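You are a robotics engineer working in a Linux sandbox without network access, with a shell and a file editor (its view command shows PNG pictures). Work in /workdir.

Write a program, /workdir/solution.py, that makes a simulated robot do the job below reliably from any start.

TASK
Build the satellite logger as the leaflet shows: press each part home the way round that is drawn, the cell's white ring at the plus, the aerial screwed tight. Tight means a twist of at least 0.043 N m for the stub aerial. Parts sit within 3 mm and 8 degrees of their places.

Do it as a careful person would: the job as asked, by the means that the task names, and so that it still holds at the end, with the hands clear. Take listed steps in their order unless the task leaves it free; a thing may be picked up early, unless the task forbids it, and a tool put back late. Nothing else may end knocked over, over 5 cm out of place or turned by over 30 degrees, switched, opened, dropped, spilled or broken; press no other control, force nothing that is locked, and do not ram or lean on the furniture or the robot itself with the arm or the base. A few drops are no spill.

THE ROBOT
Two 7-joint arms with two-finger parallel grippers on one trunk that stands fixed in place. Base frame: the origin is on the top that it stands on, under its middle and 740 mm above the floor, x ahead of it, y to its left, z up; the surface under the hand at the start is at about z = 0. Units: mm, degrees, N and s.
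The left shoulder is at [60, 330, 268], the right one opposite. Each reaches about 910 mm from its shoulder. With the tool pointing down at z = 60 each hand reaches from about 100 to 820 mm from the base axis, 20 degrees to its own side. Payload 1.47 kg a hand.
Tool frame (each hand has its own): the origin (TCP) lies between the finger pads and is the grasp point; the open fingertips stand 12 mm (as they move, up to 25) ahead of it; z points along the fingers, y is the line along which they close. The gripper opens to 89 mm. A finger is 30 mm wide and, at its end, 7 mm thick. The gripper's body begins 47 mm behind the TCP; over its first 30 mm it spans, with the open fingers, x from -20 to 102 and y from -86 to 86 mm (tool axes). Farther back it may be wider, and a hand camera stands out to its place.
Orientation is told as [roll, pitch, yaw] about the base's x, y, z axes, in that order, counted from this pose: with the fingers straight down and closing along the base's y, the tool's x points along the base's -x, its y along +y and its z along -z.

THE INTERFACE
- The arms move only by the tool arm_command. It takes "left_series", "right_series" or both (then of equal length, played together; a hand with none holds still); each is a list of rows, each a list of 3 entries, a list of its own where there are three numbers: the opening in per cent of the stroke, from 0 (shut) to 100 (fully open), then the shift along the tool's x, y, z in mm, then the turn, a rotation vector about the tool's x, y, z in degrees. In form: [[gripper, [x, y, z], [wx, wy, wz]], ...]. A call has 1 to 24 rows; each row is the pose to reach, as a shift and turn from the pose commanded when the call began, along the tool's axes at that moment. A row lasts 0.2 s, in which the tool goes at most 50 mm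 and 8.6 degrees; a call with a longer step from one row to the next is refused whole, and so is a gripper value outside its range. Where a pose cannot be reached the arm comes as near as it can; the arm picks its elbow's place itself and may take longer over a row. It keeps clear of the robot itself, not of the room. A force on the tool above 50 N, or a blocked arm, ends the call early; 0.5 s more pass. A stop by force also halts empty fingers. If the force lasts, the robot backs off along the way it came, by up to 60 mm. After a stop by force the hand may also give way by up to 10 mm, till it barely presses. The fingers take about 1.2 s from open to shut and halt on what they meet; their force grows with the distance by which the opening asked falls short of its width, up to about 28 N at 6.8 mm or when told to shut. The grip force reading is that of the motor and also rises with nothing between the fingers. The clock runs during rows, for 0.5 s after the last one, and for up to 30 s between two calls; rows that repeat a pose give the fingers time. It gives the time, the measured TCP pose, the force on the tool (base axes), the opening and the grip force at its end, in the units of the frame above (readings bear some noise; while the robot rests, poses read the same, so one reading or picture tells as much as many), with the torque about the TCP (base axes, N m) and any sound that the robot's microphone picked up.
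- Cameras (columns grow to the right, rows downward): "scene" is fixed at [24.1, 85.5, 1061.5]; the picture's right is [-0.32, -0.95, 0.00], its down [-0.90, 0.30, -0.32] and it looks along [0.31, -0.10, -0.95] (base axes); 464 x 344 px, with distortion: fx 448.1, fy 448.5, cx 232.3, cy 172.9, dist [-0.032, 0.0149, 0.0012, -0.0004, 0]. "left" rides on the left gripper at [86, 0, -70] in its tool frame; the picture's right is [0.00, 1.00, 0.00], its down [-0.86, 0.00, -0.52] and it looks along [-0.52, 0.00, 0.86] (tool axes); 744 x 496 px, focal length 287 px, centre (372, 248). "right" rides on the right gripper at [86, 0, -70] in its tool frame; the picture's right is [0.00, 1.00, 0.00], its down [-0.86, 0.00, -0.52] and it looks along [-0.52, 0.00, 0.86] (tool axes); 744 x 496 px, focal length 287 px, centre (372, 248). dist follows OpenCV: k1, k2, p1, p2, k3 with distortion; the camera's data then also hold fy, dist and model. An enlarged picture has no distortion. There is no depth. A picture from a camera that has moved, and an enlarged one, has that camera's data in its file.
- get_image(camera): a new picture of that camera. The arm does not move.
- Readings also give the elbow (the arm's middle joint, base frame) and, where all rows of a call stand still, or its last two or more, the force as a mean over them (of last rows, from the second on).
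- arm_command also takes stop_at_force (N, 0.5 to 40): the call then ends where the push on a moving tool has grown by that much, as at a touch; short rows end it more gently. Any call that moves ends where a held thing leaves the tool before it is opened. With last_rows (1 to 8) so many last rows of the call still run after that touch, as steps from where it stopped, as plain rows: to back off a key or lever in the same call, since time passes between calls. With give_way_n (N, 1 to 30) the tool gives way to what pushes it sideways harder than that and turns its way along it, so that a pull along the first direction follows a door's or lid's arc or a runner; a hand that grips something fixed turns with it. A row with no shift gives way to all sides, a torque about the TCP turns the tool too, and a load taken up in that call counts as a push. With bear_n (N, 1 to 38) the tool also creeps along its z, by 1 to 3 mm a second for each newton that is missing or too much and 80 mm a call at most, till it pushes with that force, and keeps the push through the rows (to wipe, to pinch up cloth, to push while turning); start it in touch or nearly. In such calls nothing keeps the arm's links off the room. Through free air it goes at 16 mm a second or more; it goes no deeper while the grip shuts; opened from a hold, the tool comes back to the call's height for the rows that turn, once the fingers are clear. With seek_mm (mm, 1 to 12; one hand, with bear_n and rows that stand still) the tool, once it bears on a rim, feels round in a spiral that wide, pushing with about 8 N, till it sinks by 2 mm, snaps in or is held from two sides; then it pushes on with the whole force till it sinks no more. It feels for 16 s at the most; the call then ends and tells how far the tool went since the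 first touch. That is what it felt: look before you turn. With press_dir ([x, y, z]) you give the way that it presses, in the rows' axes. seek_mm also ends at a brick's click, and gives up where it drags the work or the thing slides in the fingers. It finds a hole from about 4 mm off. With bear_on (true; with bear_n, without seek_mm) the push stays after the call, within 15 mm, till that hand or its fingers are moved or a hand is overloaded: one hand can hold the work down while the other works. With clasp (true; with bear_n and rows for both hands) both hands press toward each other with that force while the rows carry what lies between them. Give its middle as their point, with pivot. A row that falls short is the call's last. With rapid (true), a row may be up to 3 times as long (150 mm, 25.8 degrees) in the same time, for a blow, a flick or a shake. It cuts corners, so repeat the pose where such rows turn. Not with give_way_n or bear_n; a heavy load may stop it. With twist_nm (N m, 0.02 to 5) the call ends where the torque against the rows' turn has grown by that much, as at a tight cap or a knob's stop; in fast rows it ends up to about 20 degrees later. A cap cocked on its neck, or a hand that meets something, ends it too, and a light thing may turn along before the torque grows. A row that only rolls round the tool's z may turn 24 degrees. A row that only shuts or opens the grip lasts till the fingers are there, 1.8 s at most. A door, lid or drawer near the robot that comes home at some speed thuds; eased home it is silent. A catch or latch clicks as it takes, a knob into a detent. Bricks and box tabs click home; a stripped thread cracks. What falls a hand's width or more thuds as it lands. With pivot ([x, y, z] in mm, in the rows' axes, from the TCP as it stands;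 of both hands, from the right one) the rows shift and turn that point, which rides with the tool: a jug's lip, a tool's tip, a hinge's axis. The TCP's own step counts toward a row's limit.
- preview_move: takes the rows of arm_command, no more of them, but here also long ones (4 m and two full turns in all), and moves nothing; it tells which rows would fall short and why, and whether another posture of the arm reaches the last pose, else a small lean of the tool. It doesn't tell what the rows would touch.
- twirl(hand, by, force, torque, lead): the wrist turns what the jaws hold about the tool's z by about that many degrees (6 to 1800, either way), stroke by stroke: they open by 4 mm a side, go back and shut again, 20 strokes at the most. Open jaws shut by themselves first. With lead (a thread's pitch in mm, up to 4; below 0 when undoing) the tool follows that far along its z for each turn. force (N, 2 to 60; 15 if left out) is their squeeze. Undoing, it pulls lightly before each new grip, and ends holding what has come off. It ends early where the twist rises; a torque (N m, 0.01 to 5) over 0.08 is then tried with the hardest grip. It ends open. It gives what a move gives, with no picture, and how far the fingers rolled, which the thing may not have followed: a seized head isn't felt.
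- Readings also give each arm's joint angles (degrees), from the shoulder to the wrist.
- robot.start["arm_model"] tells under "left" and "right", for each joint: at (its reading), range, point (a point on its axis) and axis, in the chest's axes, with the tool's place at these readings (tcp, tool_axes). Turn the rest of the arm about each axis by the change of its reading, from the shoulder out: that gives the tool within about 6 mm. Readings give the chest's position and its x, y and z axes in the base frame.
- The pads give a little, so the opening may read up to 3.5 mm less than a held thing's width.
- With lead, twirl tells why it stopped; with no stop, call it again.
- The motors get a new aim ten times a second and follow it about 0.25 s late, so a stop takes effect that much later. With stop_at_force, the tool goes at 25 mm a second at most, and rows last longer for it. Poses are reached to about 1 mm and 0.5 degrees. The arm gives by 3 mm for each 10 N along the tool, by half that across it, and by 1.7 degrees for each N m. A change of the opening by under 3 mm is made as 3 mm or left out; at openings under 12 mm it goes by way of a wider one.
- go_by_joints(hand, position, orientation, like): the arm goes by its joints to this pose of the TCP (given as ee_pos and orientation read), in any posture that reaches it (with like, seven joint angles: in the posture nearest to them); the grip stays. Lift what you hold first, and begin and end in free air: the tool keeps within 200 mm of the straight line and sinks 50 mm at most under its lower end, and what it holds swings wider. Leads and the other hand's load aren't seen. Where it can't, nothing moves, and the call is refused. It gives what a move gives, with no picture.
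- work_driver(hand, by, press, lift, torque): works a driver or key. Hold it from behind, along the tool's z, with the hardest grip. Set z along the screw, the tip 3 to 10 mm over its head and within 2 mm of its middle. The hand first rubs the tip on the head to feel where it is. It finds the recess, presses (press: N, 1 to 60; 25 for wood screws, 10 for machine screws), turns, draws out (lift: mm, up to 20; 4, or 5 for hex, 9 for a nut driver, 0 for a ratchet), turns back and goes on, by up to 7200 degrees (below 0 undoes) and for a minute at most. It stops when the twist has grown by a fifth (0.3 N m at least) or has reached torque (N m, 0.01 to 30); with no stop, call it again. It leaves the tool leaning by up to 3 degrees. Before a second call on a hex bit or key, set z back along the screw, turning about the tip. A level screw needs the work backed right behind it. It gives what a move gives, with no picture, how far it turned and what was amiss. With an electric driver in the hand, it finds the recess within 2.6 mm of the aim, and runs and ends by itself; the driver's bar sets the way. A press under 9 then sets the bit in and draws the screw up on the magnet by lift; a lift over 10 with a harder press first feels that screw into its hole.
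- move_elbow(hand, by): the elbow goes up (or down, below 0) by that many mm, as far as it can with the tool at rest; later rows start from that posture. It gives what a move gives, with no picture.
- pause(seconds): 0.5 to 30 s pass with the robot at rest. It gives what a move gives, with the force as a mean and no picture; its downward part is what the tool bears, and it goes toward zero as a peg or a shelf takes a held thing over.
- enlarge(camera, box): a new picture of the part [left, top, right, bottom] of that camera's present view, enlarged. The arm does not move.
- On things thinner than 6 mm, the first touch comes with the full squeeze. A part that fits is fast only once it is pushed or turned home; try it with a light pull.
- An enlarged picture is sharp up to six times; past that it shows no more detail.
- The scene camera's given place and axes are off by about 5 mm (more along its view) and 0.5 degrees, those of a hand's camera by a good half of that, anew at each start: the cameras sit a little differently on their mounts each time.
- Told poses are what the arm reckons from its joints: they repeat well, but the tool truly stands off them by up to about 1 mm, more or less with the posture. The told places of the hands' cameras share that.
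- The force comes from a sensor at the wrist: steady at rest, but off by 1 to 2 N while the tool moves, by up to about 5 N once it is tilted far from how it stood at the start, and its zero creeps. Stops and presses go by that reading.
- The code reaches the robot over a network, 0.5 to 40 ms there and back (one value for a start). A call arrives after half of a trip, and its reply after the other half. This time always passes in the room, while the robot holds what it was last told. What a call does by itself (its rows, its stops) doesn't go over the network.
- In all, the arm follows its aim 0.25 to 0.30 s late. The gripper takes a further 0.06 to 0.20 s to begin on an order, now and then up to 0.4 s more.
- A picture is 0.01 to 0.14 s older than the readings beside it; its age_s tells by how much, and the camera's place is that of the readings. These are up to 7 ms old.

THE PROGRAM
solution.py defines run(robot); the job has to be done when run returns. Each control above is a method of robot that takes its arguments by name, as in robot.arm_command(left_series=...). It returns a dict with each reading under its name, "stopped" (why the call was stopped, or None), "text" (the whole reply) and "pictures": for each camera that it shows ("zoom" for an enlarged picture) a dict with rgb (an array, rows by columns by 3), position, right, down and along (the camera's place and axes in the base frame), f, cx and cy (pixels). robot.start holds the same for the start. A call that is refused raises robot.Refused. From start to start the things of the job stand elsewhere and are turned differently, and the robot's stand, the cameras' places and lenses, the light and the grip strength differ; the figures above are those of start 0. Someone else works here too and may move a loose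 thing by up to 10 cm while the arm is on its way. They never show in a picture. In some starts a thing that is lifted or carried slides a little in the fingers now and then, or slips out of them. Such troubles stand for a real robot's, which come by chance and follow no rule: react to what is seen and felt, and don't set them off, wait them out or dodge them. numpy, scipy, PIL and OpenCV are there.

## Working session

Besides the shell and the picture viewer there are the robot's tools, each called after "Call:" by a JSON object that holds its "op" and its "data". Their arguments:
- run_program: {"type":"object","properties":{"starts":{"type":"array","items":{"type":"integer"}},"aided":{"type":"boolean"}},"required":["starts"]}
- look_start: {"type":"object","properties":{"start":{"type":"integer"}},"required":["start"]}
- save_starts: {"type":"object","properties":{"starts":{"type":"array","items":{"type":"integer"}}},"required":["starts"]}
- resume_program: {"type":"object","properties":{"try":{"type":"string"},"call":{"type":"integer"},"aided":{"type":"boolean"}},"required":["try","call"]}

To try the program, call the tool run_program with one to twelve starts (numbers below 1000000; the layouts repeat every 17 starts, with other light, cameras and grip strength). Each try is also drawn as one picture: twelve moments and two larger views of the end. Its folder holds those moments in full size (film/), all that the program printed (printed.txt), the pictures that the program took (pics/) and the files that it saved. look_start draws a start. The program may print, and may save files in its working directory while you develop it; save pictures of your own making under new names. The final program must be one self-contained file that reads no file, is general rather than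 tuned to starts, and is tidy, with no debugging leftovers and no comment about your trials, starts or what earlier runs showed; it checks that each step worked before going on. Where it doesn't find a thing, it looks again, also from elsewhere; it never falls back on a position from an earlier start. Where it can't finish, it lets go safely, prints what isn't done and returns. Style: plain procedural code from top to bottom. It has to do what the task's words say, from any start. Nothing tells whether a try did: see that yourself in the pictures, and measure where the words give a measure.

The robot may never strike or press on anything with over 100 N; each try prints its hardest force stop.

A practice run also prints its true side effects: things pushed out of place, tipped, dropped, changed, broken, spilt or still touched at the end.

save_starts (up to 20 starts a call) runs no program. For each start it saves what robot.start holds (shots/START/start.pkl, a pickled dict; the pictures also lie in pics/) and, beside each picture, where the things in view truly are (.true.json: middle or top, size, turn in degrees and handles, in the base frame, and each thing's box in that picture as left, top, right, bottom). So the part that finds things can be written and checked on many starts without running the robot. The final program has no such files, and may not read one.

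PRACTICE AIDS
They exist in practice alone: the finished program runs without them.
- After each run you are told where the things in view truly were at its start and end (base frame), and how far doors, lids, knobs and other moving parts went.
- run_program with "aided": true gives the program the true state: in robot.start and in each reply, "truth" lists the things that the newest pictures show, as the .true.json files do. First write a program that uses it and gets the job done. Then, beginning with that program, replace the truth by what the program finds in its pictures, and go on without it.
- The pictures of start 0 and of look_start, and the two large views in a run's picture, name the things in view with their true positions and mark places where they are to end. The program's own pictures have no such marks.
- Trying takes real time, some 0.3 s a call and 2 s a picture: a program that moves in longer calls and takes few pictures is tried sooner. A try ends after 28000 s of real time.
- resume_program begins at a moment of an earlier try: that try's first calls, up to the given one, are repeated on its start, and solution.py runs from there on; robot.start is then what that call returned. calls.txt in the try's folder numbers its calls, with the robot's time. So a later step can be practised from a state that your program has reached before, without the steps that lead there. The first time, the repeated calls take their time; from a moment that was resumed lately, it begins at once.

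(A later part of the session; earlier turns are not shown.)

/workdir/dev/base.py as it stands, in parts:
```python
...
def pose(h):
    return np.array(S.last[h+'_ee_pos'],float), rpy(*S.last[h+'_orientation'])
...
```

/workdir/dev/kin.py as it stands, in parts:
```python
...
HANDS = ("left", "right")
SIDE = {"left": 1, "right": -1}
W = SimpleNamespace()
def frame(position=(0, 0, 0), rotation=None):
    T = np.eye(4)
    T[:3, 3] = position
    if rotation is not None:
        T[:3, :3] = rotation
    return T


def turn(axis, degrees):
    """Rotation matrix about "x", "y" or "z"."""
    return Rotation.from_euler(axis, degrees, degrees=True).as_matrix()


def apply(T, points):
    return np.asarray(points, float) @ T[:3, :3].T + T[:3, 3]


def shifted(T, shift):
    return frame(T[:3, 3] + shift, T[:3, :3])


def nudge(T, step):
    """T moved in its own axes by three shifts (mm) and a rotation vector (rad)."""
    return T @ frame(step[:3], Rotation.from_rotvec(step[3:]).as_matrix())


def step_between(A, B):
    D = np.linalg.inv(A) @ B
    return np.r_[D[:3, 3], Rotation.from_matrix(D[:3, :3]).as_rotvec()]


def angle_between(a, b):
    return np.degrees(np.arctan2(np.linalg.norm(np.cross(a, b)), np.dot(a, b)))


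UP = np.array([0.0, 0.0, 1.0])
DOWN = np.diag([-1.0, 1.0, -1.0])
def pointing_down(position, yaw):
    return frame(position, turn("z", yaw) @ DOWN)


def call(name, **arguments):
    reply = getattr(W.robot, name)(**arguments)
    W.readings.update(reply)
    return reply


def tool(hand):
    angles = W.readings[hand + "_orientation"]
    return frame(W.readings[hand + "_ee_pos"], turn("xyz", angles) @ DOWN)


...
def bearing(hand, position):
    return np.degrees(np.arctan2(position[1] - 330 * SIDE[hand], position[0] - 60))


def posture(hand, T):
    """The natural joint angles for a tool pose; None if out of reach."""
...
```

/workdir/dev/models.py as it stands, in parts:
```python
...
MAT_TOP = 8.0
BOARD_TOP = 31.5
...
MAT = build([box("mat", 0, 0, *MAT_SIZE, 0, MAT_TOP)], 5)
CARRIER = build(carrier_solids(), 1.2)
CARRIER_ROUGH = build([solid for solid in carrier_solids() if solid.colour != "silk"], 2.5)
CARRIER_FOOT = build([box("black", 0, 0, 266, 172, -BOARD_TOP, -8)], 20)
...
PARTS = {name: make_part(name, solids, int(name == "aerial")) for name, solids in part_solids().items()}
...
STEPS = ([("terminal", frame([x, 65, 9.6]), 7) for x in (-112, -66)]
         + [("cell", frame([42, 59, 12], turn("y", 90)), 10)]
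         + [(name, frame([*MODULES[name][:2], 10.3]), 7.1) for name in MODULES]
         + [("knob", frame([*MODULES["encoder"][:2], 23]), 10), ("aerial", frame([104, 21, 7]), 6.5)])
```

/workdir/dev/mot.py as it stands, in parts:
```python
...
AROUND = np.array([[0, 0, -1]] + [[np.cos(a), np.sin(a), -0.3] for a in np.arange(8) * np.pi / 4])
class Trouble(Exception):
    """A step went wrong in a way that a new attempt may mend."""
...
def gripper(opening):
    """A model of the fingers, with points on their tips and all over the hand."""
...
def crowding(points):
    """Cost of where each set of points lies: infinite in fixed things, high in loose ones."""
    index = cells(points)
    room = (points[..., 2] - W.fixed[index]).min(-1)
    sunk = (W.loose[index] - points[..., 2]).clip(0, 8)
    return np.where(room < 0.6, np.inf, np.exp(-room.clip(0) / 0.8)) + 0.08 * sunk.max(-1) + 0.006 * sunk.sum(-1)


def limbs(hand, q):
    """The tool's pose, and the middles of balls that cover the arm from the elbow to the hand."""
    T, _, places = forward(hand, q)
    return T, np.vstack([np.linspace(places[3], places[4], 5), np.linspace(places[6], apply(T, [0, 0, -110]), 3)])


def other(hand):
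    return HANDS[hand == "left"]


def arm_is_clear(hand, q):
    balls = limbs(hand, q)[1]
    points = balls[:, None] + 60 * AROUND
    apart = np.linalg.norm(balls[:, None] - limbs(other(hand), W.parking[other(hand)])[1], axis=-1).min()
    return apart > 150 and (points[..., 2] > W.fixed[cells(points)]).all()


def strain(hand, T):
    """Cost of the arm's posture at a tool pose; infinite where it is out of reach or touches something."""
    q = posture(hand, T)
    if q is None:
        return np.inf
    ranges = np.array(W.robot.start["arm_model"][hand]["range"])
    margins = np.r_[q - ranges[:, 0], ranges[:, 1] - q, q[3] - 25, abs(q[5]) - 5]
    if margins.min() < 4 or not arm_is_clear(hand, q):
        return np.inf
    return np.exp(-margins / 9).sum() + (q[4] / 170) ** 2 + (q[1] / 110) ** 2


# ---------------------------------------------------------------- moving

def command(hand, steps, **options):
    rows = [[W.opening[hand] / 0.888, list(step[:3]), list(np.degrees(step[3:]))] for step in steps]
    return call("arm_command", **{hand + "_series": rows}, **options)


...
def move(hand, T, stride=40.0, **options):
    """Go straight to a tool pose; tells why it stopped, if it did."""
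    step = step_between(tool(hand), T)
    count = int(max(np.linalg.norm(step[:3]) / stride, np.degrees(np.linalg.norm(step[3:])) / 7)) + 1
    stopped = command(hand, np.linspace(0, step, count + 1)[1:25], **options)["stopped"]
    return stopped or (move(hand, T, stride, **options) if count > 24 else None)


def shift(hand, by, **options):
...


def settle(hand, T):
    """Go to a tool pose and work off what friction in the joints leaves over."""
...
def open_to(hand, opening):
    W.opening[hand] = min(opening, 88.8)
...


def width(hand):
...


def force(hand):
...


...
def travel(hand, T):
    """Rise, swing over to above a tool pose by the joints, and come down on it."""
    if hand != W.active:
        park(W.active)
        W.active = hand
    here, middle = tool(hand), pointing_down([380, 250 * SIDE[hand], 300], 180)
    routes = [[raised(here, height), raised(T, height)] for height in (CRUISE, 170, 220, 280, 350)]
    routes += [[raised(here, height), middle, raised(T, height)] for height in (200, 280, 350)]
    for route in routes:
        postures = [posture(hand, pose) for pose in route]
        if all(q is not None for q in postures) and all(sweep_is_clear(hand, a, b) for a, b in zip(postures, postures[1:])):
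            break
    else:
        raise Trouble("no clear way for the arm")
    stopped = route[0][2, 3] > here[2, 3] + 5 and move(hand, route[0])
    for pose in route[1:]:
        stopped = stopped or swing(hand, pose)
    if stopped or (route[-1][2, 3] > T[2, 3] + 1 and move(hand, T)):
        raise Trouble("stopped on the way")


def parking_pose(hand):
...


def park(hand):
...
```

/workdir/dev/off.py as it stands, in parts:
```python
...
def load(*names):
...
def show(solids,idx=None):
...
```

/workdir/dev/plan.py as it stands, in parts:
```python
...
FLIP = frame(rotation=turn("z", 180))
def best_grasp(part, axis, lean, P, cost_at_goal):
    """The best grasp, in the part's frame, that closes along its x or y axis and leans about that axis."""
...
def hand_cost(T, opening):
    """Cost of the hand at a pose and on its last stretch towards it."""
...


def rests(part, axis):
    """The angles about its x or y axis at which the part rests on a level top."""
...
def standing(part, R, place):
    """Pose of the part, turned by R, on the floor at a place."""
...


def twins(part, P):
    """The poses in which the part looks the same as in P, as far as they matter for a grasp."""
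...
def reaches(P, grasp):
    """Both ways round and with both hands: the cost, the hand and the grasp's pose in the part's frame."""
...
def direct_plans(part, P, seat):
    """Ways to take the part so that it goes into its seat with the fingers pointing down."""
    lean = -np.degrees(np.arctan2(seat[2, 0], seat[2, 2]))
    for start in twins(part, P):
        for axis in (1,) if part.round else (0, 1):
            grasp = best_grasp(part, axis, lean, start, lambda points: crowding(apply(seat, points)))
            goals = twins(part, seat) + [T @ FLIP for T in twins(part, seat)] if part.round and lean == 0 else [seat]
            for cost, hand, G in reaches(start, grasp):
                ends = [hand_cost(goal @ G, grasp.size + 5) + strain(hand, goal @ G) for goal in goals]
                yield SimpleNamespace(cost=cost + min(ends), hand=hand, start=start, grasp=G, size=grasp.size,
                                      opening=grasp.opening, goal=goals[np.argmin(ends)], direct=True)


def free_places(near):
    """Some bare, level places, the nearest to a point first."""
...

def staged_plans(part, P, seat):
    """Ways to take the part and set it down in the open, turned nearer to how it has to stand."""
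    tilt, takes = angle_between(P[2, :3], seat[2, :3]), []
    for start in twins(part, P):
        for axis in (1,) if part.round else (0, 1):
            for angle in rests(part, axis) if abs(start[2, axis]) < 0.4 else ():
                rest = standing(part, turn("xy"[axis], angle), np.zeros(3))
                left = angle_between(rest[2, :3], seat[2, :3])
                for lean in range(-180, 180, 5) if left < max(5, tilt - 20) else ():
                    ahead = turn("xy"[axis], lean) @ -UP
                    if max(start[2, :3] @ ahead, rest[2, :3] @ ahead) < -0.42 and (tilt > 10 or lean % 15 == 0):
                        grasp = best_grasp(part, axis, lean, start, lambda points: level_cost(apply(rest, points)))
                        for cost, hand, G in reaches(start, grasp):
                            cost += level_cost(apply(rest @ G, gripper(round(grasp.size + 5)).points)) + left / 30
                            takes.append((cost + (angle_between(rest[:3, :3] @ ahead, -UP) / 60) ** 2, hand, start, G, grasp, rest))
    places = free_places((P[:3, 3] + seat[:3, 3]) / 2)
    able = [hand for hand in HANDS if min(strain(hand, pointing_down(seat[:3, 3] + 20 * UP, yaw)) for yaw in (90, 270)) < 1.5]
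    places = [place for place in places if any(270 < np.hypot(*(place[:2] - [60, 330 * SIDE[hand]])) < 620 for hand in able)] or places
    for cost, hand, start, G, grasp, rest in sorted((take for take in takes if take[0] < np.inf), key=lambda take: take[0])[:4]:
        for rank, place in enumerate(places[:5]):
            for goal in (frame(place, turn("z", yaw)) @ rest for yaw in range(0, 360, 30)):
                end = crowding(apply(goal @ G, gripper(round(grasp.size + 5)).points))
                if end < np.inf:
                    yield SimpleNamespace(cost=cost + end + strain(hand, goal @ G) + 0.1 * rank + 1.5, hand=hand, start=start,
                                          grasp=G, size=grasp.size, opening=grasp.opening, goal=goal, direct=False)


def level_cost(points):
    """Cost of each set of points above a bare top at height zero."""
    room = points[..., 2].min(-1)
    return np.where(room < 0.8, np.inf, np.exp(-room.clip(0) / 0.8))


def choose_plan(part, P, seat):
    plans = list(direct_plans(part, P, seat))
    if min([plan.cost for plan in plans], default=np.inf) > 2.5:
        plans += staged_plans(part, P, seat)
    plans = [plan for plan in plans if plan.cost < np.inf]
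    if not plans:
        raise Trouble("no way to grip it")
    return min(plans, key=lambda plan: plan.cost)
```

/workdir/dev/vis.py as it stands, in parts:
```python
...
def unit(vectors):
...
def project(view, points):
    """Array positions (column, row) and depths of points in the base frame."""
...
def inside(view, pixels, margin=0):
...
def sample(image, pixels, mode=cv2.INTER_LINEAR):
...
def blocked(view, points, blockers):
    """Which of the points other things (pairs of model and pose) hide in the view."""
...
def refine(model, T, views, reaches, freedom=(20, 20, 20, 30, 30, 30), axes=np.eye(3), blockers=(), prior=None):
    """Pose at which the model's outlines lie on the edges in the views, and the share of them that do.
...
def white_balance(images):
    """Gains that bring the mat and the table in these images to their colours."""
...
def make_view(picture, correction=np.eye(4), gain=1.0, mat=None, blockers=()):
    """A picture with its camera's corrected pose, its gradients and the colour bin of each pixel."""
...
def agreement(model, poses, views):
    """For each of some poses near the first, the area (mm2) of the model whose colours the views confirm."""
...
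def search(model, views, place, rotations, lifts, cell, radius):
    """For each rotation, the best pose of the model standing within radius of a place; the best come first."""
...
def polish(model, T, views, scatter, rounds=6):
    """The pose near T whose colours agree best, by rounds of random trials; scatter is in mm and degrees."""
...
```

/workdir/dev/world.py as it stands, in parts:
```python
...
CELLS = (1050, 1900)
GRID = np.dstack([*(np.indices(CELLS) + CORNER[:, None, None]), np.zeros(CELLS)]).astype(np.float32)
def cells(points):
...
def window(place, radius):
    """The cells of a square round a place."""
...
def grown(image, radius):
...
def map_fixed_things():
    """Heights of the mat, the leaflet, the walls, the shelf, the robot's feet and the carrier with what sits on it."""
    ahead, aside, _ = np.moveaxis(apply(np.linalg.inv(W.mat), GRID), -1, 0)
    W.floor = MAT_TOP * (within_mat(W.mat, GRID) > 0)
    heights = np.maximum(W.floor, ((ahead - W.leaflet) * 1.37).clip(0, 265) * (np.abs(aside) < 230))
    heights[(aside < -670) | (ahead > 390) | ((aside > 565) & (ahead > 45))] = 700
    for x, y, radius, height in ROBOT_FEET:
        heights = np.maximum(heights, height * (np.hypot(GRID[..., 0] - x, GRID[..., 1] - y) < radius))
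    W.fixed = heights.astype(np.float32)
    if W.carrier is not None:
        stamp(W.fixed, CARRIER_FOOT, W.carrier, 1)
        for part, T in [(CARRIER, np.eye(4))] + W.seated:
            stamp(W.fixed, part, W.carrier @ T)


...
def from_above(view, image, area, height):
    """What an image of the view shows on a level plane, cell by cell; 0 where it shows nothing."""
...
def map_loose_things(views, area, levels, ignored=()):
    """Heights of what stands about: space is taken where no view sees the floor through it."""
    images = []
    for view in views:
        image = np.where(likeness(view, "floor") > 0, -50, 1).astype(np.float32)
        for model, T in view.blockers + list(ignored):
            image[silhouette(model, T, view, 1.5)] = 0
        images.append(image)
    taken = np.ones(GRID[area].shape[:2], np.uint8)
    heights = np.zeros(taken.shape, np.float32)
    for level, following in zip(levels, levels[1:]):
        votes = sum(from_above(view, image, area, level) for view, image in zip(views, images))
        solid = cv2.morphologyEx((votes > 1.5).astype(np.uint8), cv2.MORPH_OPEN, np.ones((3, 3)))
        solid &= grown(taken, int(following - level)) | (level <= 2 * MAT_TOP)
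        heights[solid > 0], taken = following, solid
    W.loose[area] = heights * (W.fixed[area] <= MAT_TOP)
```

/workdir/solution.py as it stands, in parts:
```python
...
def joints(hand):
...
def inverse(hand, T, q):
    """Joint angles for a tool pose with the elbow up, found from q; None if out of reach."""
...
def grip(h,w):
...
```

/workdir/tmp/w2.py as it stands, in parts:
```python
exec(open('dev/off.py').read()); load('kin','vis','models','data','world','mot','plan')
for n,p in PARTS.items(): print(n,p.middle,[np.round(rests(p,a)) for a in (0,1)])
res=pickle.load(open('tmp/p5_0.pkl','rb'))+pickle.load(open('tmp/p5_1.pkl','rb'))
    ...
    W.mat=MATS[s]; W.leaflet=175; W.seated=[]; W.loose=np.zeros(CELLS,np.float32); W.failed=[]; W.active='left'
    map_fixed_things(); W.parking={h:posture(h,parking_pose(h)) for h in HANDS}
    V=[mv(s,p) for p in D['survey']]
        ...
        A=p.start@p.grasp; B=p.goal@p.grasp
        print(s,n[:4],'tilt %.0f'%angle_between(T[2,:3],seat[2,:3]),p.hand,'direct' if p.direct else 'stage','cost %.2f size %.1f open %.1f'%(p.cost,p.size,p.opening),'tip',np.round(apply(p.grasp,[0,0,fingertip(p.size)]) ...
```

```bash
cd /workdir; python3 - <<'E'
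s=open('dev/plan.py').read()
s=s.replace("lean = -np.degrees(np.arctan2(seat[2, 0], seat[2, 2]))","lean = np.degrees(np.arctan2(seat[2, 0], seat[2, 2]))")
a=s.index("def staged_plans"); b=s.index("def level_cost")
s=s[:a]+'''def turnings(part, start, seat):
    """Ways to take the part and hold it over a bare top in a pose of rest that is no farther from upright."""
    tilt = angle_between(start[2, :3], seat[2, :3])
    for axis in (1,) if part.round else (0, 1):
        for angle in rests(part, axis) if abs(start[2, axis]) < 0.4 else ():
            rest = standing(part, turn("xy"[axis], angle), np.zeros(3))
            left = angle_between(rest[2, :3], seat[2, :3])
            for lean in range(-180, 180, 5 if left < tilt - 20 else 15) if left < tilt + 15 else ():
                slants = [angle_between(T[2, :3], turn("xy"[axis], lean) @ UP) for T in (start, rest)]
                if max(slants) < 66 and sum(slants) < 120:
                    grasp = best_grasp(part, axis, lean, start, lambda points: level_cost(apply(rest, points)))
                    for cost, hand, G in reaches(start, grasp):
                        cost += level_cost(apply(rest @ G, gripper(round(grasp.size + 5)).points)) + (slants[1] / 60) ** 2
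                        yield SimpleNamespace(cost=cost + 2 + left / 18, hand=hand, start=start, grasp=G, size=grasp.size,
                                              opening=grasp.opening, goal=rest, direct=False)


def awkwardness(hand, P, seat):
    """Cost of coming at a part that lies tilted from half way between above and its own top."""
    top = P[:3, :3] @ seat[2, :3]
    if top[2] > 0.95:
        return 0
    closing = unit(np.cross(UP, top + 1e-6))
    ahead = Rotation.from_rotvec(40 * closing, degrees=True).apply(-UP)
    T = frame(P[:3, 3] - 35 * ahead, np.c_[np.cross(closing, ahead), closing, ahead])
    return min(3, *(strain(hand, T @ G) + hand_cost(T @ G, 35) for G in (np.eye(4), FLIP)))


def staged_plans(part, P, seat):
    """Ways to take the part and set it down in the open, where a hand that can reach its seat takes it anew."""
    takes = [take for start in twins(part, P) for take in turnings(part, start, seat) if take.cost < np.inf]
    able = [hand for hand in HANDS if min(strain(hand, pointing_down(seat[:3, 3], yaw)) for yaw in (90, 270)) < 1.5]
    places = [place for place in free_places((P[:3, 3] + seat[:3, 3]) / 2)
              if any(260 < np.hypot(*(place[:2] - [60, 330 * SIDE[hand]])) < 600 for hand in able or HANDS)]
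    for take in sorted(takes, key=lambda take: take.cost)[:4]:
        for rank, place in enumerate(places[:4]):
            for goal in (frame(place, turn("z", yaw)) @ take.goal for yaw in range(0, 360, 30)):
                cost = take.cost + 0.1 * rank + crowding(apply(goal @ take.grasp, gripper(round(take.size + 5)).points))
                if cost < take.cost + 3:
                    cost += strain(take.hand, goal @ take.grasp) + awkwardness(take.hand, goal, seat)
                    yield SimpleNamespace(**{**vars(take), "cost": cost, "goal": goal})


'''+s[b:]
s=s.replace("default=np.inf) > 2.5","default=np.inf) > 2.8")
open('dev/plan.py','w').write(s)
s=open('dev/mot.py').read()
a=s.index("def arm_is_clear"); b=s.index("# ---------------------------------------------------------------- moving")
s=s[:a]+'''def arm_cost(hand, q):
    """Cost of the arm's nearness to the other one; infinite where it touches that or a fixed thing."""
    balls = limbs(hand, q)[1]
    points = balls[:, None] + 60 * AROUND
    apart = np.linalg.norm(balls[:, None] - W.parked[other(hand)], axis=-1).min()
    return np.exp((230 - apart) / 70) if apart > 160 and (points[..., 2] > W.fixed[cells(points)]).all() else np.inf


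def strain(hand, T):
    """Cost of the arm's posture at a tool pose; infinite where it is out of reach or touches something."""
    q = posture(hand, T)
    if q is None:
        return np.inf
    ranges = np.array(W.robot.start["arm_model"][hand]["range"])
    margins = np.r_[q - ranges[:, 0], ranges[:, 1] - q, q[3] - 25, abs(q[5]) - 5]
    if margins.min() < 4:
        return np.inf
    return np.exp(-margins / 9).sum() + (q[4] / 170) ** 2 + (q[1] / 90) ** 2 + arm_cost(hand, q)


'''+s[b:]
s=s.replace("or not arm_is_clear(hand, q)","or arm_cost(hand, q) == np.inf")
open('dev/mot.py','w').write(s)
s=open('tmp/w2.py').read()
s=s.replace("W.parking={h:posture(h,parking_pose(h)) for h in HANDS}","W.parked={h:limbs(h,posture(h,parking_pose(h)))[1] for h in HANDS}").replace("for n,p in PARTS.items(): print","for n,p in {}.items(): print")
s=s.replace("'tilt %.0f'%angle_between(T[2,:3]","'tilt %.0f'%angle_between(p.start[2,:3]")
open('tmp/w2.py','w').write(s)
E
(python3 tmp/w2.py 0 2 7 1 > tmp/o0.txt & python3 tmp/w2.py 4 10 14 16 > tmp/o1.txt; wait); cat tmp/o0.txt tmp/o1.txt | grep -v "direct cost 0\.[0-9]"
```

```text
0 cont tilt 4 left stage cost 3.08 size 52.0 open 61.0 tip [ 7.5  0.  -3.9] tool tilts 4 0 rest 0 [189.  85.] [385. 107.] 1.2s
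0 disp tilt 0 right direct cost 1.14 size 35.3 open 44.3 tip [ 0.   0.  -4.1] tool tilts 0 0 rest 0 [253. 176.] [269. -46.] 0.4s
0 memo tilt 1 left direct cost 1.44 size 24.0 open 33.0 tip [ 0.   1.5 -3.7] tool tilts 1 0 rest 0 [149.  -6.] [265.  14.] 0.3s
0 radi tilt 0 right direct cost 1.92 size 32.0 open 41.0 tip [ 0.   0.  -3.7] tool tilts 0 0 rest 0 [272. 291.] [ 315. -134.] 0.2s
0 char tilt 1 right direct cost 6.12 size 24.3 open 33.3 tip [ 3.   0.  -3.7] tool tilts 1 0 rest 0 [ 363. -449.] [ 263. -150.] 1.4s
0 enco tilt 122 left stage cost 10.87 size 30.0 open 39.0 tip [3.7 0.  6.4] tool tilts 2 10 rest 110 [ 209. -360.] [ 435. -170.] 2.6s
0 term tilt 93 right stage cost 9.17 size 16.9 open 25.9 tip [ 0. -3.  5.] tool tilts 4 0 rest 90 [ 450. -216.] [439. -84.] 2.3s
0 term tilt 87 right stage cost 8.71 size 16.9 open 25.9 tip [ 0.  -7.4  4. ] tool tilts 52 35 rest 0 [ 232. -253.] [ 436. -105.] 1.4s
0 knob tilt 0 left direct cost 1.73 size 15.5 open 24.5 tip [0.  0.  3.4] tool tilts 0 0 rest 0 [ 278. -327.] [ 267. -100.] 0.5s
0 cell tilt 3 right direct cost 1.61 size 18.4 open 27.4 tip [ 4.5  0.  -0.9] tool tilts 3 0 rest 0 [ 367. -337.] [ 367. -110.] 0.1s
2 cont tilt 7 left stage cost 4.38 size 52.0 open 61.0 tip [-6.6  0.  -0.8] tool tilts 22 15 rest 0 [ 84. 171.] [309. 149.] 0.8s
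2 disp tilt 1 right direct cost 1.24 size 35.3 open 44.3 tip [ 0.   0.  -4.1] tool tilts 1 0 rest 0 [252. 278.] [330. -18.] 0.2s
2 radi tilt 44 left direct cost 1.87 size 32.0 open 41.0 tip [10.5  0.  -3.7] tool tilts 44 0 rest 0 [356. 369.] [412.  38.] 0.2s
2 term tilt 90 right stage cost 6.85 size 16.9 open 25.9 tip [ 0.  -8.2  2.6] tool tilts 60 30 rest 0 [382. 161.] [300. 147.] 1.2s
2 enco tilt 112 left stage cost 9.91 size 30.0 open 39.0 tip [-6.2  0.   0.9] tool tilts 7 5 rest 110 [181. -30.] [ 365. -108.] 2.1s
2 term tilt 91 right stage cost 9.22 size 16.9 open 25.9 tip [0. 3. 5.] tool tilts 3 0 rest 90 [ 378. -260.] [ 366. -108.] 2.0s
2 cell tilt 0 right direct cost 1.43 size 18.4 open 27.4 tip [ 4.5  0.  -0.9] tool tilts 0 0 rest 0 [ 394. -192.] [381.  87.] 0.1s
7 disp tilt 20 right direct cost 1.25 size 35.3 open 44.3 tip [ 0.   0.  -4.1] tool tilts 20 0 rest 0 [252.  78.] [ 269. -146.] 0.2s
7 rece tilt 30 right stage cost 4.07 size 28.0 open 37.0 tip [ 0.  -2.3 -3.4] tool tilts 20 10 rest 0 [228. 170.] [372.  41.] 1.7s
7 char tilt 1 right stage cost 5.19 size 24.3 open 33.3 tip [ 0.   0.  -3.7] tool tilts 1 0 rest 0 [ 286. -545.] [ 437. -126.] 1.2s
7 enco tilt 112 right stage cost 12.13 size 30.0 open 39.0 tip [-5.2  0.  -6.7] tool tilts 22 20 rest 110 [ 333. -519.] [ 422. -330.] 2.1s
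7 term tilt 91 right stage cost 7.52 size 16.9 open 25.9 tip [ 0.  10.6  0.7] tool tilts 66 25 rest 0 [ 444. -251.] [ 436. -153.] 0.9s
7 knob tilt 1 left direct cost 1.76 size 15.5 open 20.5 tip [12.   0.   3.4] tool tilts 1 0 rest 0 [ 190. -234.] [ 267. -200.] 0.4s
7 cell tilt 0 right direct cost 1.44 size 18.4 open 27.4 tip [ 4.5  0.  -0.9] tool tilts 0 0 rest 0 [ 425. -449.] [ 367. -210.] 0.1s
1 cont tilt 0 left direct cost 1.39 size 21.0 open 30.0 tip [ 0.   1.5 -3.9] tool tilts 0 0 rest 0 [326. 399.] [333. 114.] 0.2s
1 disp tilt 1 right direct cost 1.26 size 35.3 open 44.3 tip [ 0.   0.  -4.1] tool tilts 1 0 rest 0 [254. 278.] [269.  54.] 0.1s
1 rece tilt 2 right direct cost 1.02 size 28.0 open 37.0 tip [ 0.   3.  -3.7] tool tilts 2 0 rest 0 [171. 131.] [331.  62.] 0.1s
1 memo tilt 43 right stage cost 4.84 size 24.0 open 33.0 tip [0.  6.7 1.2] tool tilts 13 30 rest 0 [207. 199.] [385. 207.] 1.6s
1 enco tilt 111 right stage cost 10.04 size 30.0 open 39.0 tip [-3.7  0.   6.4] tool tilts 9 10 rest 110 [ 314. -244.] [ 421. -138.] 2.3s
1 term tilt 91 right stage cost 6.86 size 16.9 open 25.9 tip [0.  8.7 3.1] tool tilts 56 35 rest 0 [478. -66.] [436.  39.] 1.4s
1 term tilt 90 left stage cost 12.93 size 16.9 open 25.9 tip [ 0.  -9.5  2. ] tool tilts 65 25 rest 0 [ 203. -296.] [ 420. -135.] 1.0s
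1 knob tilt 0 right direct cost 2.26 size 15.5 open 24.5 tip [0.  0.  2.7] tool tilts 0 0 rest 0 [ 388. -287.] [267.  -0.] 0.7s
1 cell tilt 0 right direct cost 1.36 size 18.4 open 27.4 tip [ 4.5  0.  -0.9] tool tilts 0 0 rest 0 [ 441. -208.] [367. -10.] 0.2s
4 disp tilt 3 right direct cost 1.13 size 35.3 open 44.3 tip [ 0.   0.  -4.1] tool tilts 3 0 rest 0 [252. 177.] [383.  15.] 0.4s
4 rece tilt 2 right direct cost 1.03 size 34.0 open 43.0 tip [ 4.5  0.  -3.7] tool tilts 2 0 rest 0 [211. 120.] [386. -47.] 0.4s
4 radi tilt 0 right direct cost 1.99 size 32.0 open 41.0 tip [ 0.   0.  -3.7] tool tilts 0 0 rest 0 [281. 298.] [292. -24.] 0.3s
4 enco tilt 44 left direct cost 2.07 size 30.0 open 39.0 tip [ 9.   0.  -2.9] tool tilts 44 0 rest 0 [ 142. -183.] [329.  21.] 0.3s
4 term tilt 93 right stage cost 9.21 size 16.9 open 25.9 tip [0.  0.8 3.4] tool tilts 5 0 rest 90 [ 451. -238.] [ 434. -163.] 2.7s
4 term tilt 90 left stage cost 10.87 size 16.9 open 25.9 tip [ 0.   1.2 13.9] tool tilts 15 15 rest 90 [ 255. -374.] [ 298. -194.] 3.0s
4 knob tilt 0 left stage cost 4.95 size 15.5 open 24.5 tip [11.9  0.  11.4] tool tilts 30 30 rest 0 [ 224. -447.] [ 286. -202.] 2.6s
4 cell tilt 0 right direct cost 1.45 size 18.4 open 27.4 tip [ 4.5  0.  -0.9] tool tilts 0 0 rest 0 [ 393. -293.] [312. -78.] 0.1s
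10 cont tilt 1 left stage cost 5.47 size 52.0 open 57.0 tip [-16.4   0.    2.2] tool tilts 31 30 rest 0 [186. 227.] [370. 188.] 1.4s
10 disp tilt 0 right direct cost 1.16 size 35.3 open 44.3 tip [ 0.   0.  -4.1] tool tilts 0 0 rest 0 [252. 226.] [269.   4.] 0.2s
10 char tilt 110 right stage cost 9.28 size 19.7 open 28.7 tip [ 0.   4.  12.5] tool tilts 18 54 rest 41 [ 402. -251.] [ 436. -109.] 1.6s
10 enco tilt 0 right stage cost 11.14 size 22.0 open 31.0 tip [0.  1.6 4.5] tool tilts 45 45 rest 0 [ 267. -437.] [ 422. -185.] 1.2s
10 term tilt 91 left stage cost 9.26 size 16.9 open 25.9 tip [0.  9.9 2.3] tool tilts 56 35 rest 0 [ 479. -139.] [436. -22.] 1.6s
10 term tilt 91 left stage cost 7.47 size 16.9 open 25.9 tip [0.  9.5 1.8] tool tilts 61 30 rest 0 [ 382. -303.] [ 436. -105.] 1.1s
10 cell tilt 0 right direct cost 3.24 size 18.4 open 23.4 tip [ 4.5  0.  -0.9] tool tilts 0 0 rest 0 [ 417. -311.] [367. -60.] 1.1s
14 radi tilt 1 right stage cost 3.64 size 32.0 open 41.0 tip [ 3.9  0.  -2. ] tool tilts 16 15 rest 0 [126. 173.] [372.  39.] 1.1s
14 char tilt 1 right stage cost 3.50 size 24.3 open 33.3 tip [-3.9  0.  -2. ] tool tilts 15 15 rest 0 [ 215. -450.] [ 436. -123.] 1.4s
14 term tilt 95 right stage cost 14.53 size 12.8 open 17.8 tip [-4.5  0.   0.5] tool tilts 6 0 rest 90 [ 504. -221.] [ 435. -135.] 2.1s
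14 term tilt 88 right stage cost 12.03 size 16.9 open 25.9 tip [ 0.  -3.2 15. ] tool tilts 32 30 rest 90 [ 371. -525.] [ 436. -303.] 2.3s
14 knob tilt 2 right direct cost 2.02 size 15.5 open 24.5 tip [-7.5  0.   3.4] tool tilts 2 0 rest 0 [ 223. -529.] [ 267. -200.] 0.5s
14 cell tilt 0 right direct cost 1.43 size 18.4 open 27.4 tip [ 4.5  0.  -0.9] tool tilts 0 0 rest 0 [ 443. -425.] [ 367. -210.] 0.1s
16 disp tilt 1 right direct cost 1.23 size 35.3 open 44.3 tip [ 0.   0.  -4.1] tool tilts 1 0 rest 0 [253. 276.] [326.  34.] 0.2s
16 rece tilt 2 right direct cost 1.62 size 34.0 open 43.0 tip [ 0.   0.  -3.7] tool tilts 2 0 rest 0 [282. 331.] [320.  96.] 0.1s
16 char tilt 2 left direct cost 5.07 size 24.3 open 33.3 tip [ 0.   0.  -3.7] tool tilts 2 0 rest 0 [ 281. -336.] [429.  24.] 1.4s
16 enco tilt 112 left stage cost 7.96 size 30.0 open 39.0 tip [0.  0.  9.8] tool tilts 17 50 rest 45 [267. -96.] [290. -54.] 2.1s
16 term tilt 91 left stage cost 9.70 size 16.9 open 21.9 tip [ 0.  -2.   7.4] tool tilts 26 65 rest 0 [340. -39.] [384. 200.] 1.5s
16 term tilt 90 right stage cost 6.23 size 12.8 open 21.8 tip [-0.7  0.   8.4] tool tilts 25 65 rest 0 [ 172. -164.] [ 431. -143.] 1.0s
16 cell tilt 8 right direct cost 1.62 size 18.4 open 27.4 tip [ 4.5  0.  -0.9] tool tilts 8 0 rest 0 [ 366. -253.] [393. 129.] 0.1s
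```

```bash
cd /workdir; python3 - <<'E'
s=open('dev/mot.py').read()
s=s.replace("np.exp((230 - apart) / 70) if apart > 160","np.exp((270 - apart) / 70) if apart > 190")
s=s.replace("np.exp(-margins / 9).sum() + (q[4] / 170) ** 2 + (q[1] / 90) ** 2","np.exp(-margins / 7).sum() + (q[4] / 170) ** 2 + (max(q[1], 0) / 70) ** 2")
open('dev/mot.py','w').write(s)
E
cat > dev/eye.py <<'E'


# ---------------------------------------------------------------- looking

CAMERA = frame([86, 0, -70], np.array([[0, -0.8562, -0.5166], [1, 0, 0], [0, -0.5166, 0.8562]]))
FOCAL, PICTURE = 287.3, np.array([744, 496])


def take_picture(hand, point=None, radius=None):
    """A picture of the hand's camera, enlarged round a point if one is given, with the hand's pose and fingers."""
    if point is None:
        picture = call("get_image", camera=hand)["pictures"][hand]
    else:
        local = apply(np.linalg.inv(tool(hand) @ CAMERA @ W.correction[hand]), point)
        half = np.clip(radius * FOCAL / local[2], 42, 248) * np.array([1.5, 1])
        low = np.clip(PICTURE / 2 + FOCAL * local[:2] / local[2] - half, 0, PICTURE - 2 * half)
        picture = call("enlarge", camera=hand, box=np.r_[low, low + 2 * half].astype(int).tolist())["pictures"]["zoom"]
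    return dict(picture, hand=hand, fingers=(gripper(round(width(hand))), tool(hand)))


def view_of(picture):
    hand = picture["hand"]
    return make_view(picture, W.correction[hand], W.gain[hand], W.mat, [picture["fingers"]])


def look(hand, point, radius):
    return view_of(take_picture(hand, point, radius))


def viewpoint(point, yaw, offset):
    """Tool pose, fingers down, that puts a point at an offset from the camera along the tool's axes."""
    R = turn("z", yaw) @ DOWN
    return frame(point - R @ (CAMERA[:3, 3] + offset), R)


def view_cost(hand, T, point):
    """Cost of a viewpoint: the arm's strain, and what stands in the hand's way or in the line of sight."""
    sight = np.linspace(point + 10 * UP, apply(T, CAMERA[:3, 3]), 40)
    index = cells(sight)
    hiding = (W.fixed[index] > sight[:, 2]) | (W.loose[index] > sight[:, 2].clip(point[2] + 55))
    cost = 3 * hiding.any() + 3 * hand_cost(shifted(T, -15 * UP), 89)
    return cost + strain(hand, T) if cost < np.inf else cost


def look_closely(point, radius):
    """Three enlarged views of a place from different sides; each time from other sides than the last."""
    options = []
    for height in (200, 260, 330):
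        for yaw in range(0, 360, 30):
            poses = [viewpoint(point, yaw, height * np.array([x, y, 1])) for x, y in ((-0.09, -0.4), (-0.47, 0), (-0.09, 0.4))]
            repeats = sum(np.linalg.norm(point - earlier) < 25 and abs((yaw - side + 180) % 360 - 180) < 70 for earlier, side in W.looks)
            for hand in HANDS:
                cost = sum(view_cost(hand, T, point) for T in poses) / 3 + height / 150 + 0.6 * repeats
                turning = angle_between(tool(hand)[:3, 0], poses[0][:3, 0]) / 900
                options.append((cost + turning + 0.3 * (hand != W.active), hand, yaw, poses))
    cost, hand, yaw, poses = min(options, key=lambda option: option[0])
    if cost == np.inf:
        raise Trouble("no hand can look at it")
    W.looks.append((point, yaw))
    open_to(hand, 89)
    views = []
    for T in poses:
        travel(hand, T)
        views.append(look(hand, point, radius))
    return views


# ---------------------------------------------------------------- the workplace

def find_mat():
    """The mat's rough pose, from the scene camera."""
    picture = call("get_image", camera="scene")["pictures"]["scene"]
    view = make_view(picture, gain=white_balance([picture["rgb"]]))
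    return search(MAT, [view], np.array([330.0, 0, 0]), [turn("z", yaw) for yaw in range(-16, 17, 2)], (0,), 5, 260)[0][1]


def survey_pictures(height):
    """Pictures of the whole table, each half by the hand on its side."""
    pictures = []
    for hand in (W.active, other(W.active)):
        open_to(hand, 89)
        for ahead, aside in ((400, 120), (400, 370), (270, 370), (250, 120)):
            place = [ahead, W.mat[1, 3] + SIDE[hand] * aside, height]
            poses = [pointing_down(place, yaw) for yaw in (180, 150, 210, 120, 240)]
            for T in [T for T in poses if strain(hand, T) < 3][:1]:
                travel(hand, T)
                pictures.append(take_picture(hand))
    return pictures


def nearest_views(views, point, count):
    """The views that see a point from nearest by, past the fingers."""
    able = [view for view in views if inside(view, project(view, point)[0], 15) and not blocked(view, point[None], view.blockers)[0]]
    return sorted(able, key=lambda view: np.linalg.norm(view.pose[:3, 3] - point))[:count]


def find_carrier(views):
    middle = shifted(W.mat, (BOARD_TOP - 1.6) * UP)[:3, 3]
    views = nearest_views(views, middle, 3)
    score, T = search(CARRIER_ROUGH, views, middle, [turn("z", yaw) for yaw in range(0, 360, 5)], (0,), 3, 190)[0]
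    if score < 6000:
        raise Trouble("the carrier board is not in sight")
    return polish(CARRIER_ROUGH, T, views, (2, 2, 0, 0, 0, 2))


def align_print(view, T, reach):
    """The carrier's pose shifted, by up to reach (mm), so that its white print lies on the view's bright lines."""
    grey, scale = view.rgb.astype(np.float32).mean(2), view.f / project(view, T[:3, 3])[1]
    lines = cv2.GaussianBlur((grey - cv2.GaussianBlur(grey, (0, 0), 2 * scale)).clip(0, 40), (0, 0), 0.7 * scale)
    marks = CARRIER.faces[(CARRIER.colours[CARRIER.faces[:, 7].astype(int)] == "silk") & (CARRIER.faces[:, 5] > 0), :3]
    across = np.arange(-reach, reach + 1.0)
    shifts = np.array(np.meshgrid(across, across, across[1::2] * 0.7)).reshape(3, -1).T
    pixels = project(view, apply(T, marks) + shifts[:, None])[0]
    return shifted(T, shifts[(sample(lines, pixels) * inside(view, pixels)).sum(1).argmax()])


def calibrate(hand):
    """Correct the place of a hand's camera, and the carrier's pose, from three views of the carrier."""
    middle, views = W.carrier[:3, 3], []
    for yaw in (90, 180, 270):
        travel(hand, viewpoint(middle, bearing(hand, middle) + SIDE[hand] * yaw, [-55, 0, 205]))
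        views.append(look(hand, middle, 120))
    seen = [align_print(view, W.carrier, 10) for view in views]

    def errors(values):
        correction, carrier = nudge(np.eye(4), values[:6]), nudge(W.carrier, values[6:])
        gaps = [step_between(carrier, view.told @ correction @ np.linalg.inv(view.pose) @ T) for view, T in zip(views, seen)]
        return np.r_[np.ravel(gaps * np.array([4, 4, 4, 400, 400, 400])), values[:6] / [2.5, 2.5, 6, 0.005, 0.005, 0.005],
                     (carrier[2, 3] - BOARD_TOP) / 0.3, carrier[2, :2] / 0.003]

    for reaches in ((2, 2, 1.5, 1, 1, 0.6), (1.5, 1, 1, 0.6)):
        seen, shares = zip(*(refine(CARRIER, T, [view], reaches, (5, 5, 5, 2, 2, 2)) for view, T in zip(views, seen)))
        values = least_squares(errors, np.zeros(12), loss="cauchy", f_scale=2).x
        correction, carrier = nudge(np.eye(4), values[:6]), nudge(W.carrier, values[6:])
        seen = [view.pose @ np.linalg.inv(view.told @ correction) @ carrier for view in views]
    if np.median(shares) < 0.45:
        raise Trouble("the carrier board does not show clearly")
    W.correction[hand], W.carrier = correction, carrier


def find_leaflet(views):
    """The pose of the middle of the leaflet's foot, by the dark line that it draws on the table."""
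    area = window(apply(W.mat, [180, 0, 0]), 380)
    lines = 0
    for view in views:
        grey = view.rgb.astype(np.float32).mean(2)
        lines += from_above(view, (cv2.GaussianBlur(grey, (0, 0), 2) - cv2.GaussianBlur(grey, (0, 0), 0.7)).clip(-6, 6), area, 0)
    poses = [W.mat @ frame([ahead, aside, 0], turn("z", yaw))
             for ahead in range(152, 205) for aside in range(-120, 121, 20) for yaw in np.arange(-4, 4.1, 0.5)]
    spots = np.array([apply(T, np.outer(np.arange(-205, 206, 5), [0, 1, 0])) for T in poses]) - GRID[area][0, 0]
    strengths = sample(lines, spots[..., 1::-1]).mean(1)
    return poses[np.argmax(strengths - 0.02 * np.repeat(np.arange(53), len(poses) // 53) * strengths.max())]


def survey(height=240):
    """Look over the table, and map it anew."""
    pictures = survey_pictures(height)
    if W.carrier is None:
        W.gain = {hand: white_balance([picture["rgb"] for picture in pictures if picture["hand"] == hand]) for hand in HANDS}
    W.carrier = find_carrier([view_of(picture) for picture in pictures])
    map_fixed_things()
    for hand in (W.active, other(W.active)):
        calibrate(hand)
    views = [view_of(picture) for picture in pictures]
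    W.mat = refine(MAT, W.mat, views, (16, 12, 8, 5, 3, 2), (30, 30, 0.01, 0.01, 0.01, 5), blockers=[(CARRIER_FOOT, W.carrier)])[0]
    W.views = [view_of(picture) for picture in pictures]
    W.leaflet = find_leaflet(W.views)
    map_fixed_things()
    map_loose_things(W.views, window(W.mat[:3, 3], 620), np.r_[4:40:4, 40:170:10])


# ---------------------------------------------------------------- the parts

def rotations(part, step):
    """Orientations in which a part may lie, about step degrees apart."""
    slants = np.arange(0, 181, 1.5 * step)
    tilts = [turn("y", slant) for slant in slants]
    if not part.round:
        tilts += [turn(axis, sign * slant) for axis, sign in (("y", -1), ("x", 1), ("x", -1)) for slant in slants[1:-1]]
    return [turn("z", yaw) @ R for R in tilts for yaw in range(0, 1 if part.round and abs(R[2, 2]) > 0.99 else 360, step)]


def difference(part, A, B):
    """How far (mm) the part's corners lie apart in two poses, at the most; a round part is taken by its axis."""
    points = np.outer(part.hull[:, 2], UP) if part.round else part.hull
    return np.linalg.norm(apply(A, points) - apply(B, points), axis=1).max()


def fit(part, views, place, radius):
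    """The pose of the part near a place that explains the views best, with the share of its edges that they show."""
    picks, results = [], []
    for _, T in search(part.rough, views, place, rotations(part, 15), (0, 5, 10), 1.6, radius):
        if len(picks) < 8 and all(difference(part, T, pick) > 9 for pick in picks):
            picks.append(T)
    for T in picks:
        T, share = refine(part, polish(part.rough, T, views, (1.5, 1.5, 2, 8, 8, 6)), views, (1.5, 1.2, 1, 0.7, 0.6), (2, 2, 2, 6, 6, 6))
        results.append((agreement(part, [T], views)[0] * (0.5 + share), T, share))
    return max(results, key=lambda result: result[0])[1:]
E
python3 - <<'E'
s=open('/workdir/dev/world.py').read()
s=s.replace('''    heights = np.maximum(W.floor, ((ahead - W.leaflet) * 1.37).clip(0, 265) * (np.abs(aside) < 230))
''','''    behind, along, _ = np.moveaxis(apply(np.linalg.inv(W.leaflet), GRID), -1, 0)
    heights = np.maximum(W.floor, (behind * 1.37).clip(0, 265) * (np.abs(along) < 235))
''')
s=s.replace("in view.blockers + list(ignored):","in view.blockers + [(CARRIER_ROUGH, W.carrier), (CARRIER_FOOT, W.carrier), *ignored]:")
s=s.replace("solid &= grown(taken, int(following - level)) | (level <= 2 * MAT_TOP)","solid &= grown(taken, int(following - level)) | (level <= 2 * MAT_TOP)")
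open('/workdir/dev/world.py','w').write(s)
E
cat > tmp/w4.py <<'E'
exec(open('dev/off.py').read()); load('kin','vis','models','data','world','mot','plan','eye')
for s in STARTS:
    W.mat=MATS[s]; t0=time.time(); L=find_leaflet([mv(s,p) for p in DATA[s]['survey']]); t=[x for x in DATA[s]['things'] if 'leaflet' in x['name']][0]
    print(s,L[:2,3],np.degrees(np.arctan2(L[1,0],L[0,0])).round(1),t['centre'][0]-t['size'][1]/2,t['centre'][1],t['yaw'],'%.1f'%(time.time()-t0))
E
python3 tmp/w4.py
```

```text
0 [511. -88.] 1.0 511.5 -62.0 -89.0 0.8
1 [524. 112.] 0.0 523.5 123.0 -90.0 0.6
2 [524.  12.] 1.5 524.5 18.0 -89.0 0.6
4 [522. -88.] 0.5 522.5 -78.0 -89.0 0.6
7 [ 505. -128.] 1.0 505.5 -115.0 -89.0 0.7
10 [522. -18.] 1.5 523.5 -32.0 -88.0 0.6
14 [ 509. -168.] 0.0 511.5 -168.0 -90.0 0.8
16 [510.  72.] 1.0 512.5 61.0 -89.0 0.7
```

```bash
cd /workdir; python3 - <<'E'
s=open('dev/mot.py').read()
s=s.replace("postures = [posture(hand, pose) for pose in route]","postures = [inverse(hand, route[0], joints(hand))] + [posture(hand, pose) for pose in route[1:]]")
open('dev/mot.py','w').write(s)
E
cat > dev/dbg.py <<'E'
import pickle, time
np.set_printoptions(suppress=True, precision=2, linewidth=200)
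NCALL = [0]
PICS = []
def log(*a):
    print('[%d %.0f]' % (NCALL[0], W.readings.get('t', 0)), *[np.round(x, 2) if isinstance(x, (float, np.floating)) else x for x in a], flush=True)
def st(h): return 'p %s f %s tq %s w %.1f' % (np.round(tool(h)[:3, 3], 1), np.round(force(h), 1), W.readings[h + '_wrist_torque'], width(h))
def sb(A, B): return np.round(step_between(A, B) * [1, 1, 1, 57.3, 57.3, 57.3], 1)
def extra(r): return ' | '.join(l for l in r['text'].split('\n') if not l.startswith(('left_', 'right_', 'chest', 't:', 'left joints', 'right joints')))
_call = call
TRUTH = {}
def call(name, **a):
    r = _call(name, **a); NCALL[0] += 1
    e = extra(r) if 'pictures' not in r or not r['pictures'] else ''
    if e or r.get('stopped'): log('   !', name, r.get('stopped'), e[:300])
    for t in r.get('truth') or []: TRUTH[t['name'] + (str(int(t['centre'][0] > 340)) if 'terminal' in t['name'] else '')] = t
    return r
_take = take_picture
def take_picture(hand, point=None, radius=None):
    p = _take(hand, point, radius)
    PICS.append(dict({k: v for k, v in p.items() if k not in ('fingers', 'rgb')}, tool=tool(hand), width=width(hand), call=NCALL[0], point=point,
                     jpg=cv2.imencode('.png', p['rgb'])[1]))
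    return p
def dump():
    state = {k: v for k, v in vars(W).items() if k in ('mat', 'carrier', 'leaflet', 'correction', 'gain', 'active', 'opening', 'parked')}
    state['loose'] = getattr(W, 'loose', np.zeros(1)).astype(np.uint8)
    pickle.dump((state, PICS), open('dump.pkl', 'wb'))
E
cat > dev/t8.py <<'E'


def pick_up(part, plan):
    hand = plan.hand
    open_to(hand, plan.opening)
    travel(hand, plan.start @ plan.grasp @ frame([0, 0, -22]))
    P, share = refine(part, plan.start, [look(hand, apply(plan.start, part.middle), 35)], (2, 2, 1.5, 1, 0.6), (1.5, 1.5, 0.5, 1, 1, 2))
    log('pre', sb(plan.start, P), share)
    settle(hand, P @ plan.grasp @ frame([0, 0, -7]))
    move(hand, P @ plan.grasp, stride=3, stop_at_force=8)
    log('at', sb(P @ plan.grasp, tool(hand)), st(hand))
    open_to(hand, 0)
    log('shut', st(hand), plan.size)
    held = np.linalg.inv(tool(hand)) @ P
    held[1, 3] -= apply(held, part.grip.middle)[1]
    shift(hand, 25 * UP)
    return held


def measure_held(hand, part, held, view):
    P, share = refine(part, tool(hand) @ held, [view], (2.5, 2, 1.5, 1, 0.6, 0.6), (2, 0.5, 2, 1.5, 6, 1.5), tool(hand)[:3, :3])
    log('held', sb(np.eye(4), np.linalg.inv(tool(hand)) @ P @ np.linalg.inv(held)), share)
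    return np.linalg.inv(tool(hand)) @ P


def set_down(part, plan, held):
    hand = plan.hand
    travel(hand, shifted(plan.goal @ np.linalg.inv(held), 14 * UP))
    held = measure_held(hand, part, held, look(hand, apply(tool(hand) @ held, part.middle), 35))
    T = plan.goal @ np.linalg.inv(held)
    settle(hand, shifted(T, 2 * UP))
    zero = force(hand)
    for _ in range(7):
        shift(hand, -0.8 * UP)
        log('  down', sb(plan.goal, tool(hand) @ held), st(hand))
        if (force(hand) - zero)[2] > 1.2:
            break
    P = tool(hand) @ held
    open_to(hand, plan.size + 8)
    move(hand, tool(hand) @ frame([0, 0, -25]))
    return P


def press(hand, P, goal, held, limit=42):
    zero, pushed = force(hand), np.zeros(3)
    for _ in range(22):
        load = force(hand) - zero
        step = np.r_[load[:2] / 6 * (np.hypot(*load[:2]) > 1.5), -min(2.0, (limit - load[2]) / 2.4)]
        reply = command(hand, [np.r_[step @ tool(hand)[:3, :3], 0, 0, 0]])
        pushed += step
        log('  press', sb(goal, tool(hand) @ held), st(hand))
        if 'heard' in reply['text'] or load[2] > limit - 2:
            break
    for _ in range(4):
        load = force(hand) - zero
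        if np.linalg.norm(load) > 3:
            shift(hand, load / [6, 6, 2.6])
            log('  ease', st(hand))


def insert(part, plan, held, seat, entry):
    hand = plan.hand
    local = np.linalg.inv(W.carrier) @ plan.goal
    travel(hand, shifted(plan.goal @ np.linalg.inv(held), (entry + 8) * UP))
    view = look(hand, plan.goal[:3, 3] + 8 * UP, 50)
    held = measure_held(hand, part, held, view)
    blockers = [(part, tool(hand) @ held)] + [(p, W.carrier @ T) for p, T in W.seated]
    C, share = refine(CARRIER, W.carrier, [view], (2, 1.5, 1, 0.6, 0.6), (1.5, 1.5, 0.7, 0.1, 0.1, 0.2), blockers=blockers)
    log('seat', sb(W.carrier, C), share)
    goal = C @ local
    settle(hand, shifted(goal @ np.linalg.inv(held), (entry + 2) * UP))
    if part.name == 'aerial':
        zero = force(hand)
        for _ in range(12):
            shift(hand, -0.8 * UP)
            log('  down', sb(goal, tool(hand) @ held), st(hand))
            if (force(hand) - zero)[2] > 3:
                break
        for k in range(3):
            r = call('twirl', hand=hand, by=720, force=15, torque=0.06, lead=0.7)
            log('twirl', st(hand), r['text'])
            if r['stopped']: break
    else:
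        press(hand, tool(hand) @ held, goal, held)
    open_to(hand, plan.size + 6)
    shift(hand, 20 * UP)
    view = look(hand, goal[:3, 3], 45)
    P, share = refine(part, goal, [view], (3, 2, 1.5, 1, 0.6, 0.6), (0.5, 0.5, 4, 2, 2, 2))
    log('end', sb(goal, P), share)
    W.seated.append((part, seat))
    map_fixed_things()


def start_up(robot):
    W.robot, W.readings = robot, dict(robot.start)
    W.opening, W.correction = {hand: 88.8 for hand in HANDS}, {hand: np.eye(4) for hand in HANDS}
    W.carrier, W.seated, W.failed, W.looks, W.active = None, [], [], [], "left"
    W.mat = find_mat()
    W.leaflet, W.loose = W.mat @ frame([160, 0, 0]), np.zeros(CELLS, np.float32)
    map_fixed_things()
    W.parked = {hand: limbs(hand, posture(hand, parking_pose(hand)))[1] for hand in HANDS}
    park("right")
    survey()


def run(robot):
    try:
        start_up(robot)
        log('set up', W.mat[:3, 3], W.carrier[:3, 3], W.leaflet[:3, 3], [sb(np.eye(4), W.correction[h]) for h in HANDS])
        truth = dict(TRUTH)
        for k, key in ((1, 'terminal0'), (2, 'cell'), (10, 'encoder'), (11, 'knob'), (12, 'aerial')):
            name, seat, entry = STEPS[k]
            part = PARTS[name]
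            place = np.array([t for n, t in truth.items() if key in n][0]['centre'])
            for attempt in range(4):
                place[2] = W.floor[cells(place)]
                views = look_closely(place + 10 * UP, 45)
                if name == 'aerial':
                    P, share = refine(part, frame(place), views, (3, 2, 1.5, 1, 0.6), (2, 2, 0.3, 0.3, 0.3, 0.1))
                else:
                    P, share = fit(part, views, place, 20)
                map_loose_things(views, window(place, 42), np.arange(2, 70, 2), [(part, P)])
                plan = choose_plan(part, P, W.carrier @ seat)
                log(name, P[:3, 3], 'share', share, 'tilt', angle_between(plan.start[2, :3], seat[2, :3]), plan.hand, plan.direct, plan.cost, plan.goal[:3, 3])
                held = pick_up(part, plan)
                if plan.direct:
                    insert(part, plan, held, seat, entry)
                    break
                place = apply(set_down(part, plan, held), part.middle)
                if name == 'terminal':
                    look_closely(place, 22)
    finally:
        dump()
E
cat > tmp/mk.py <<'E'
import sys
names=['kin','vis','models','world','mot','plan','eye']+sys.argv[1:]
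open('/workdir/solution.py','w').write(''.join(open(f'/workdir/dev/{n}.py').read() for n in names))
E
python3 tmp/mk.py dbg t8; python3 -c "
import time;t=time.time();exec(open('solution.py').read());print(time.time()-t)"
```

```text
1.6240949630737305
```

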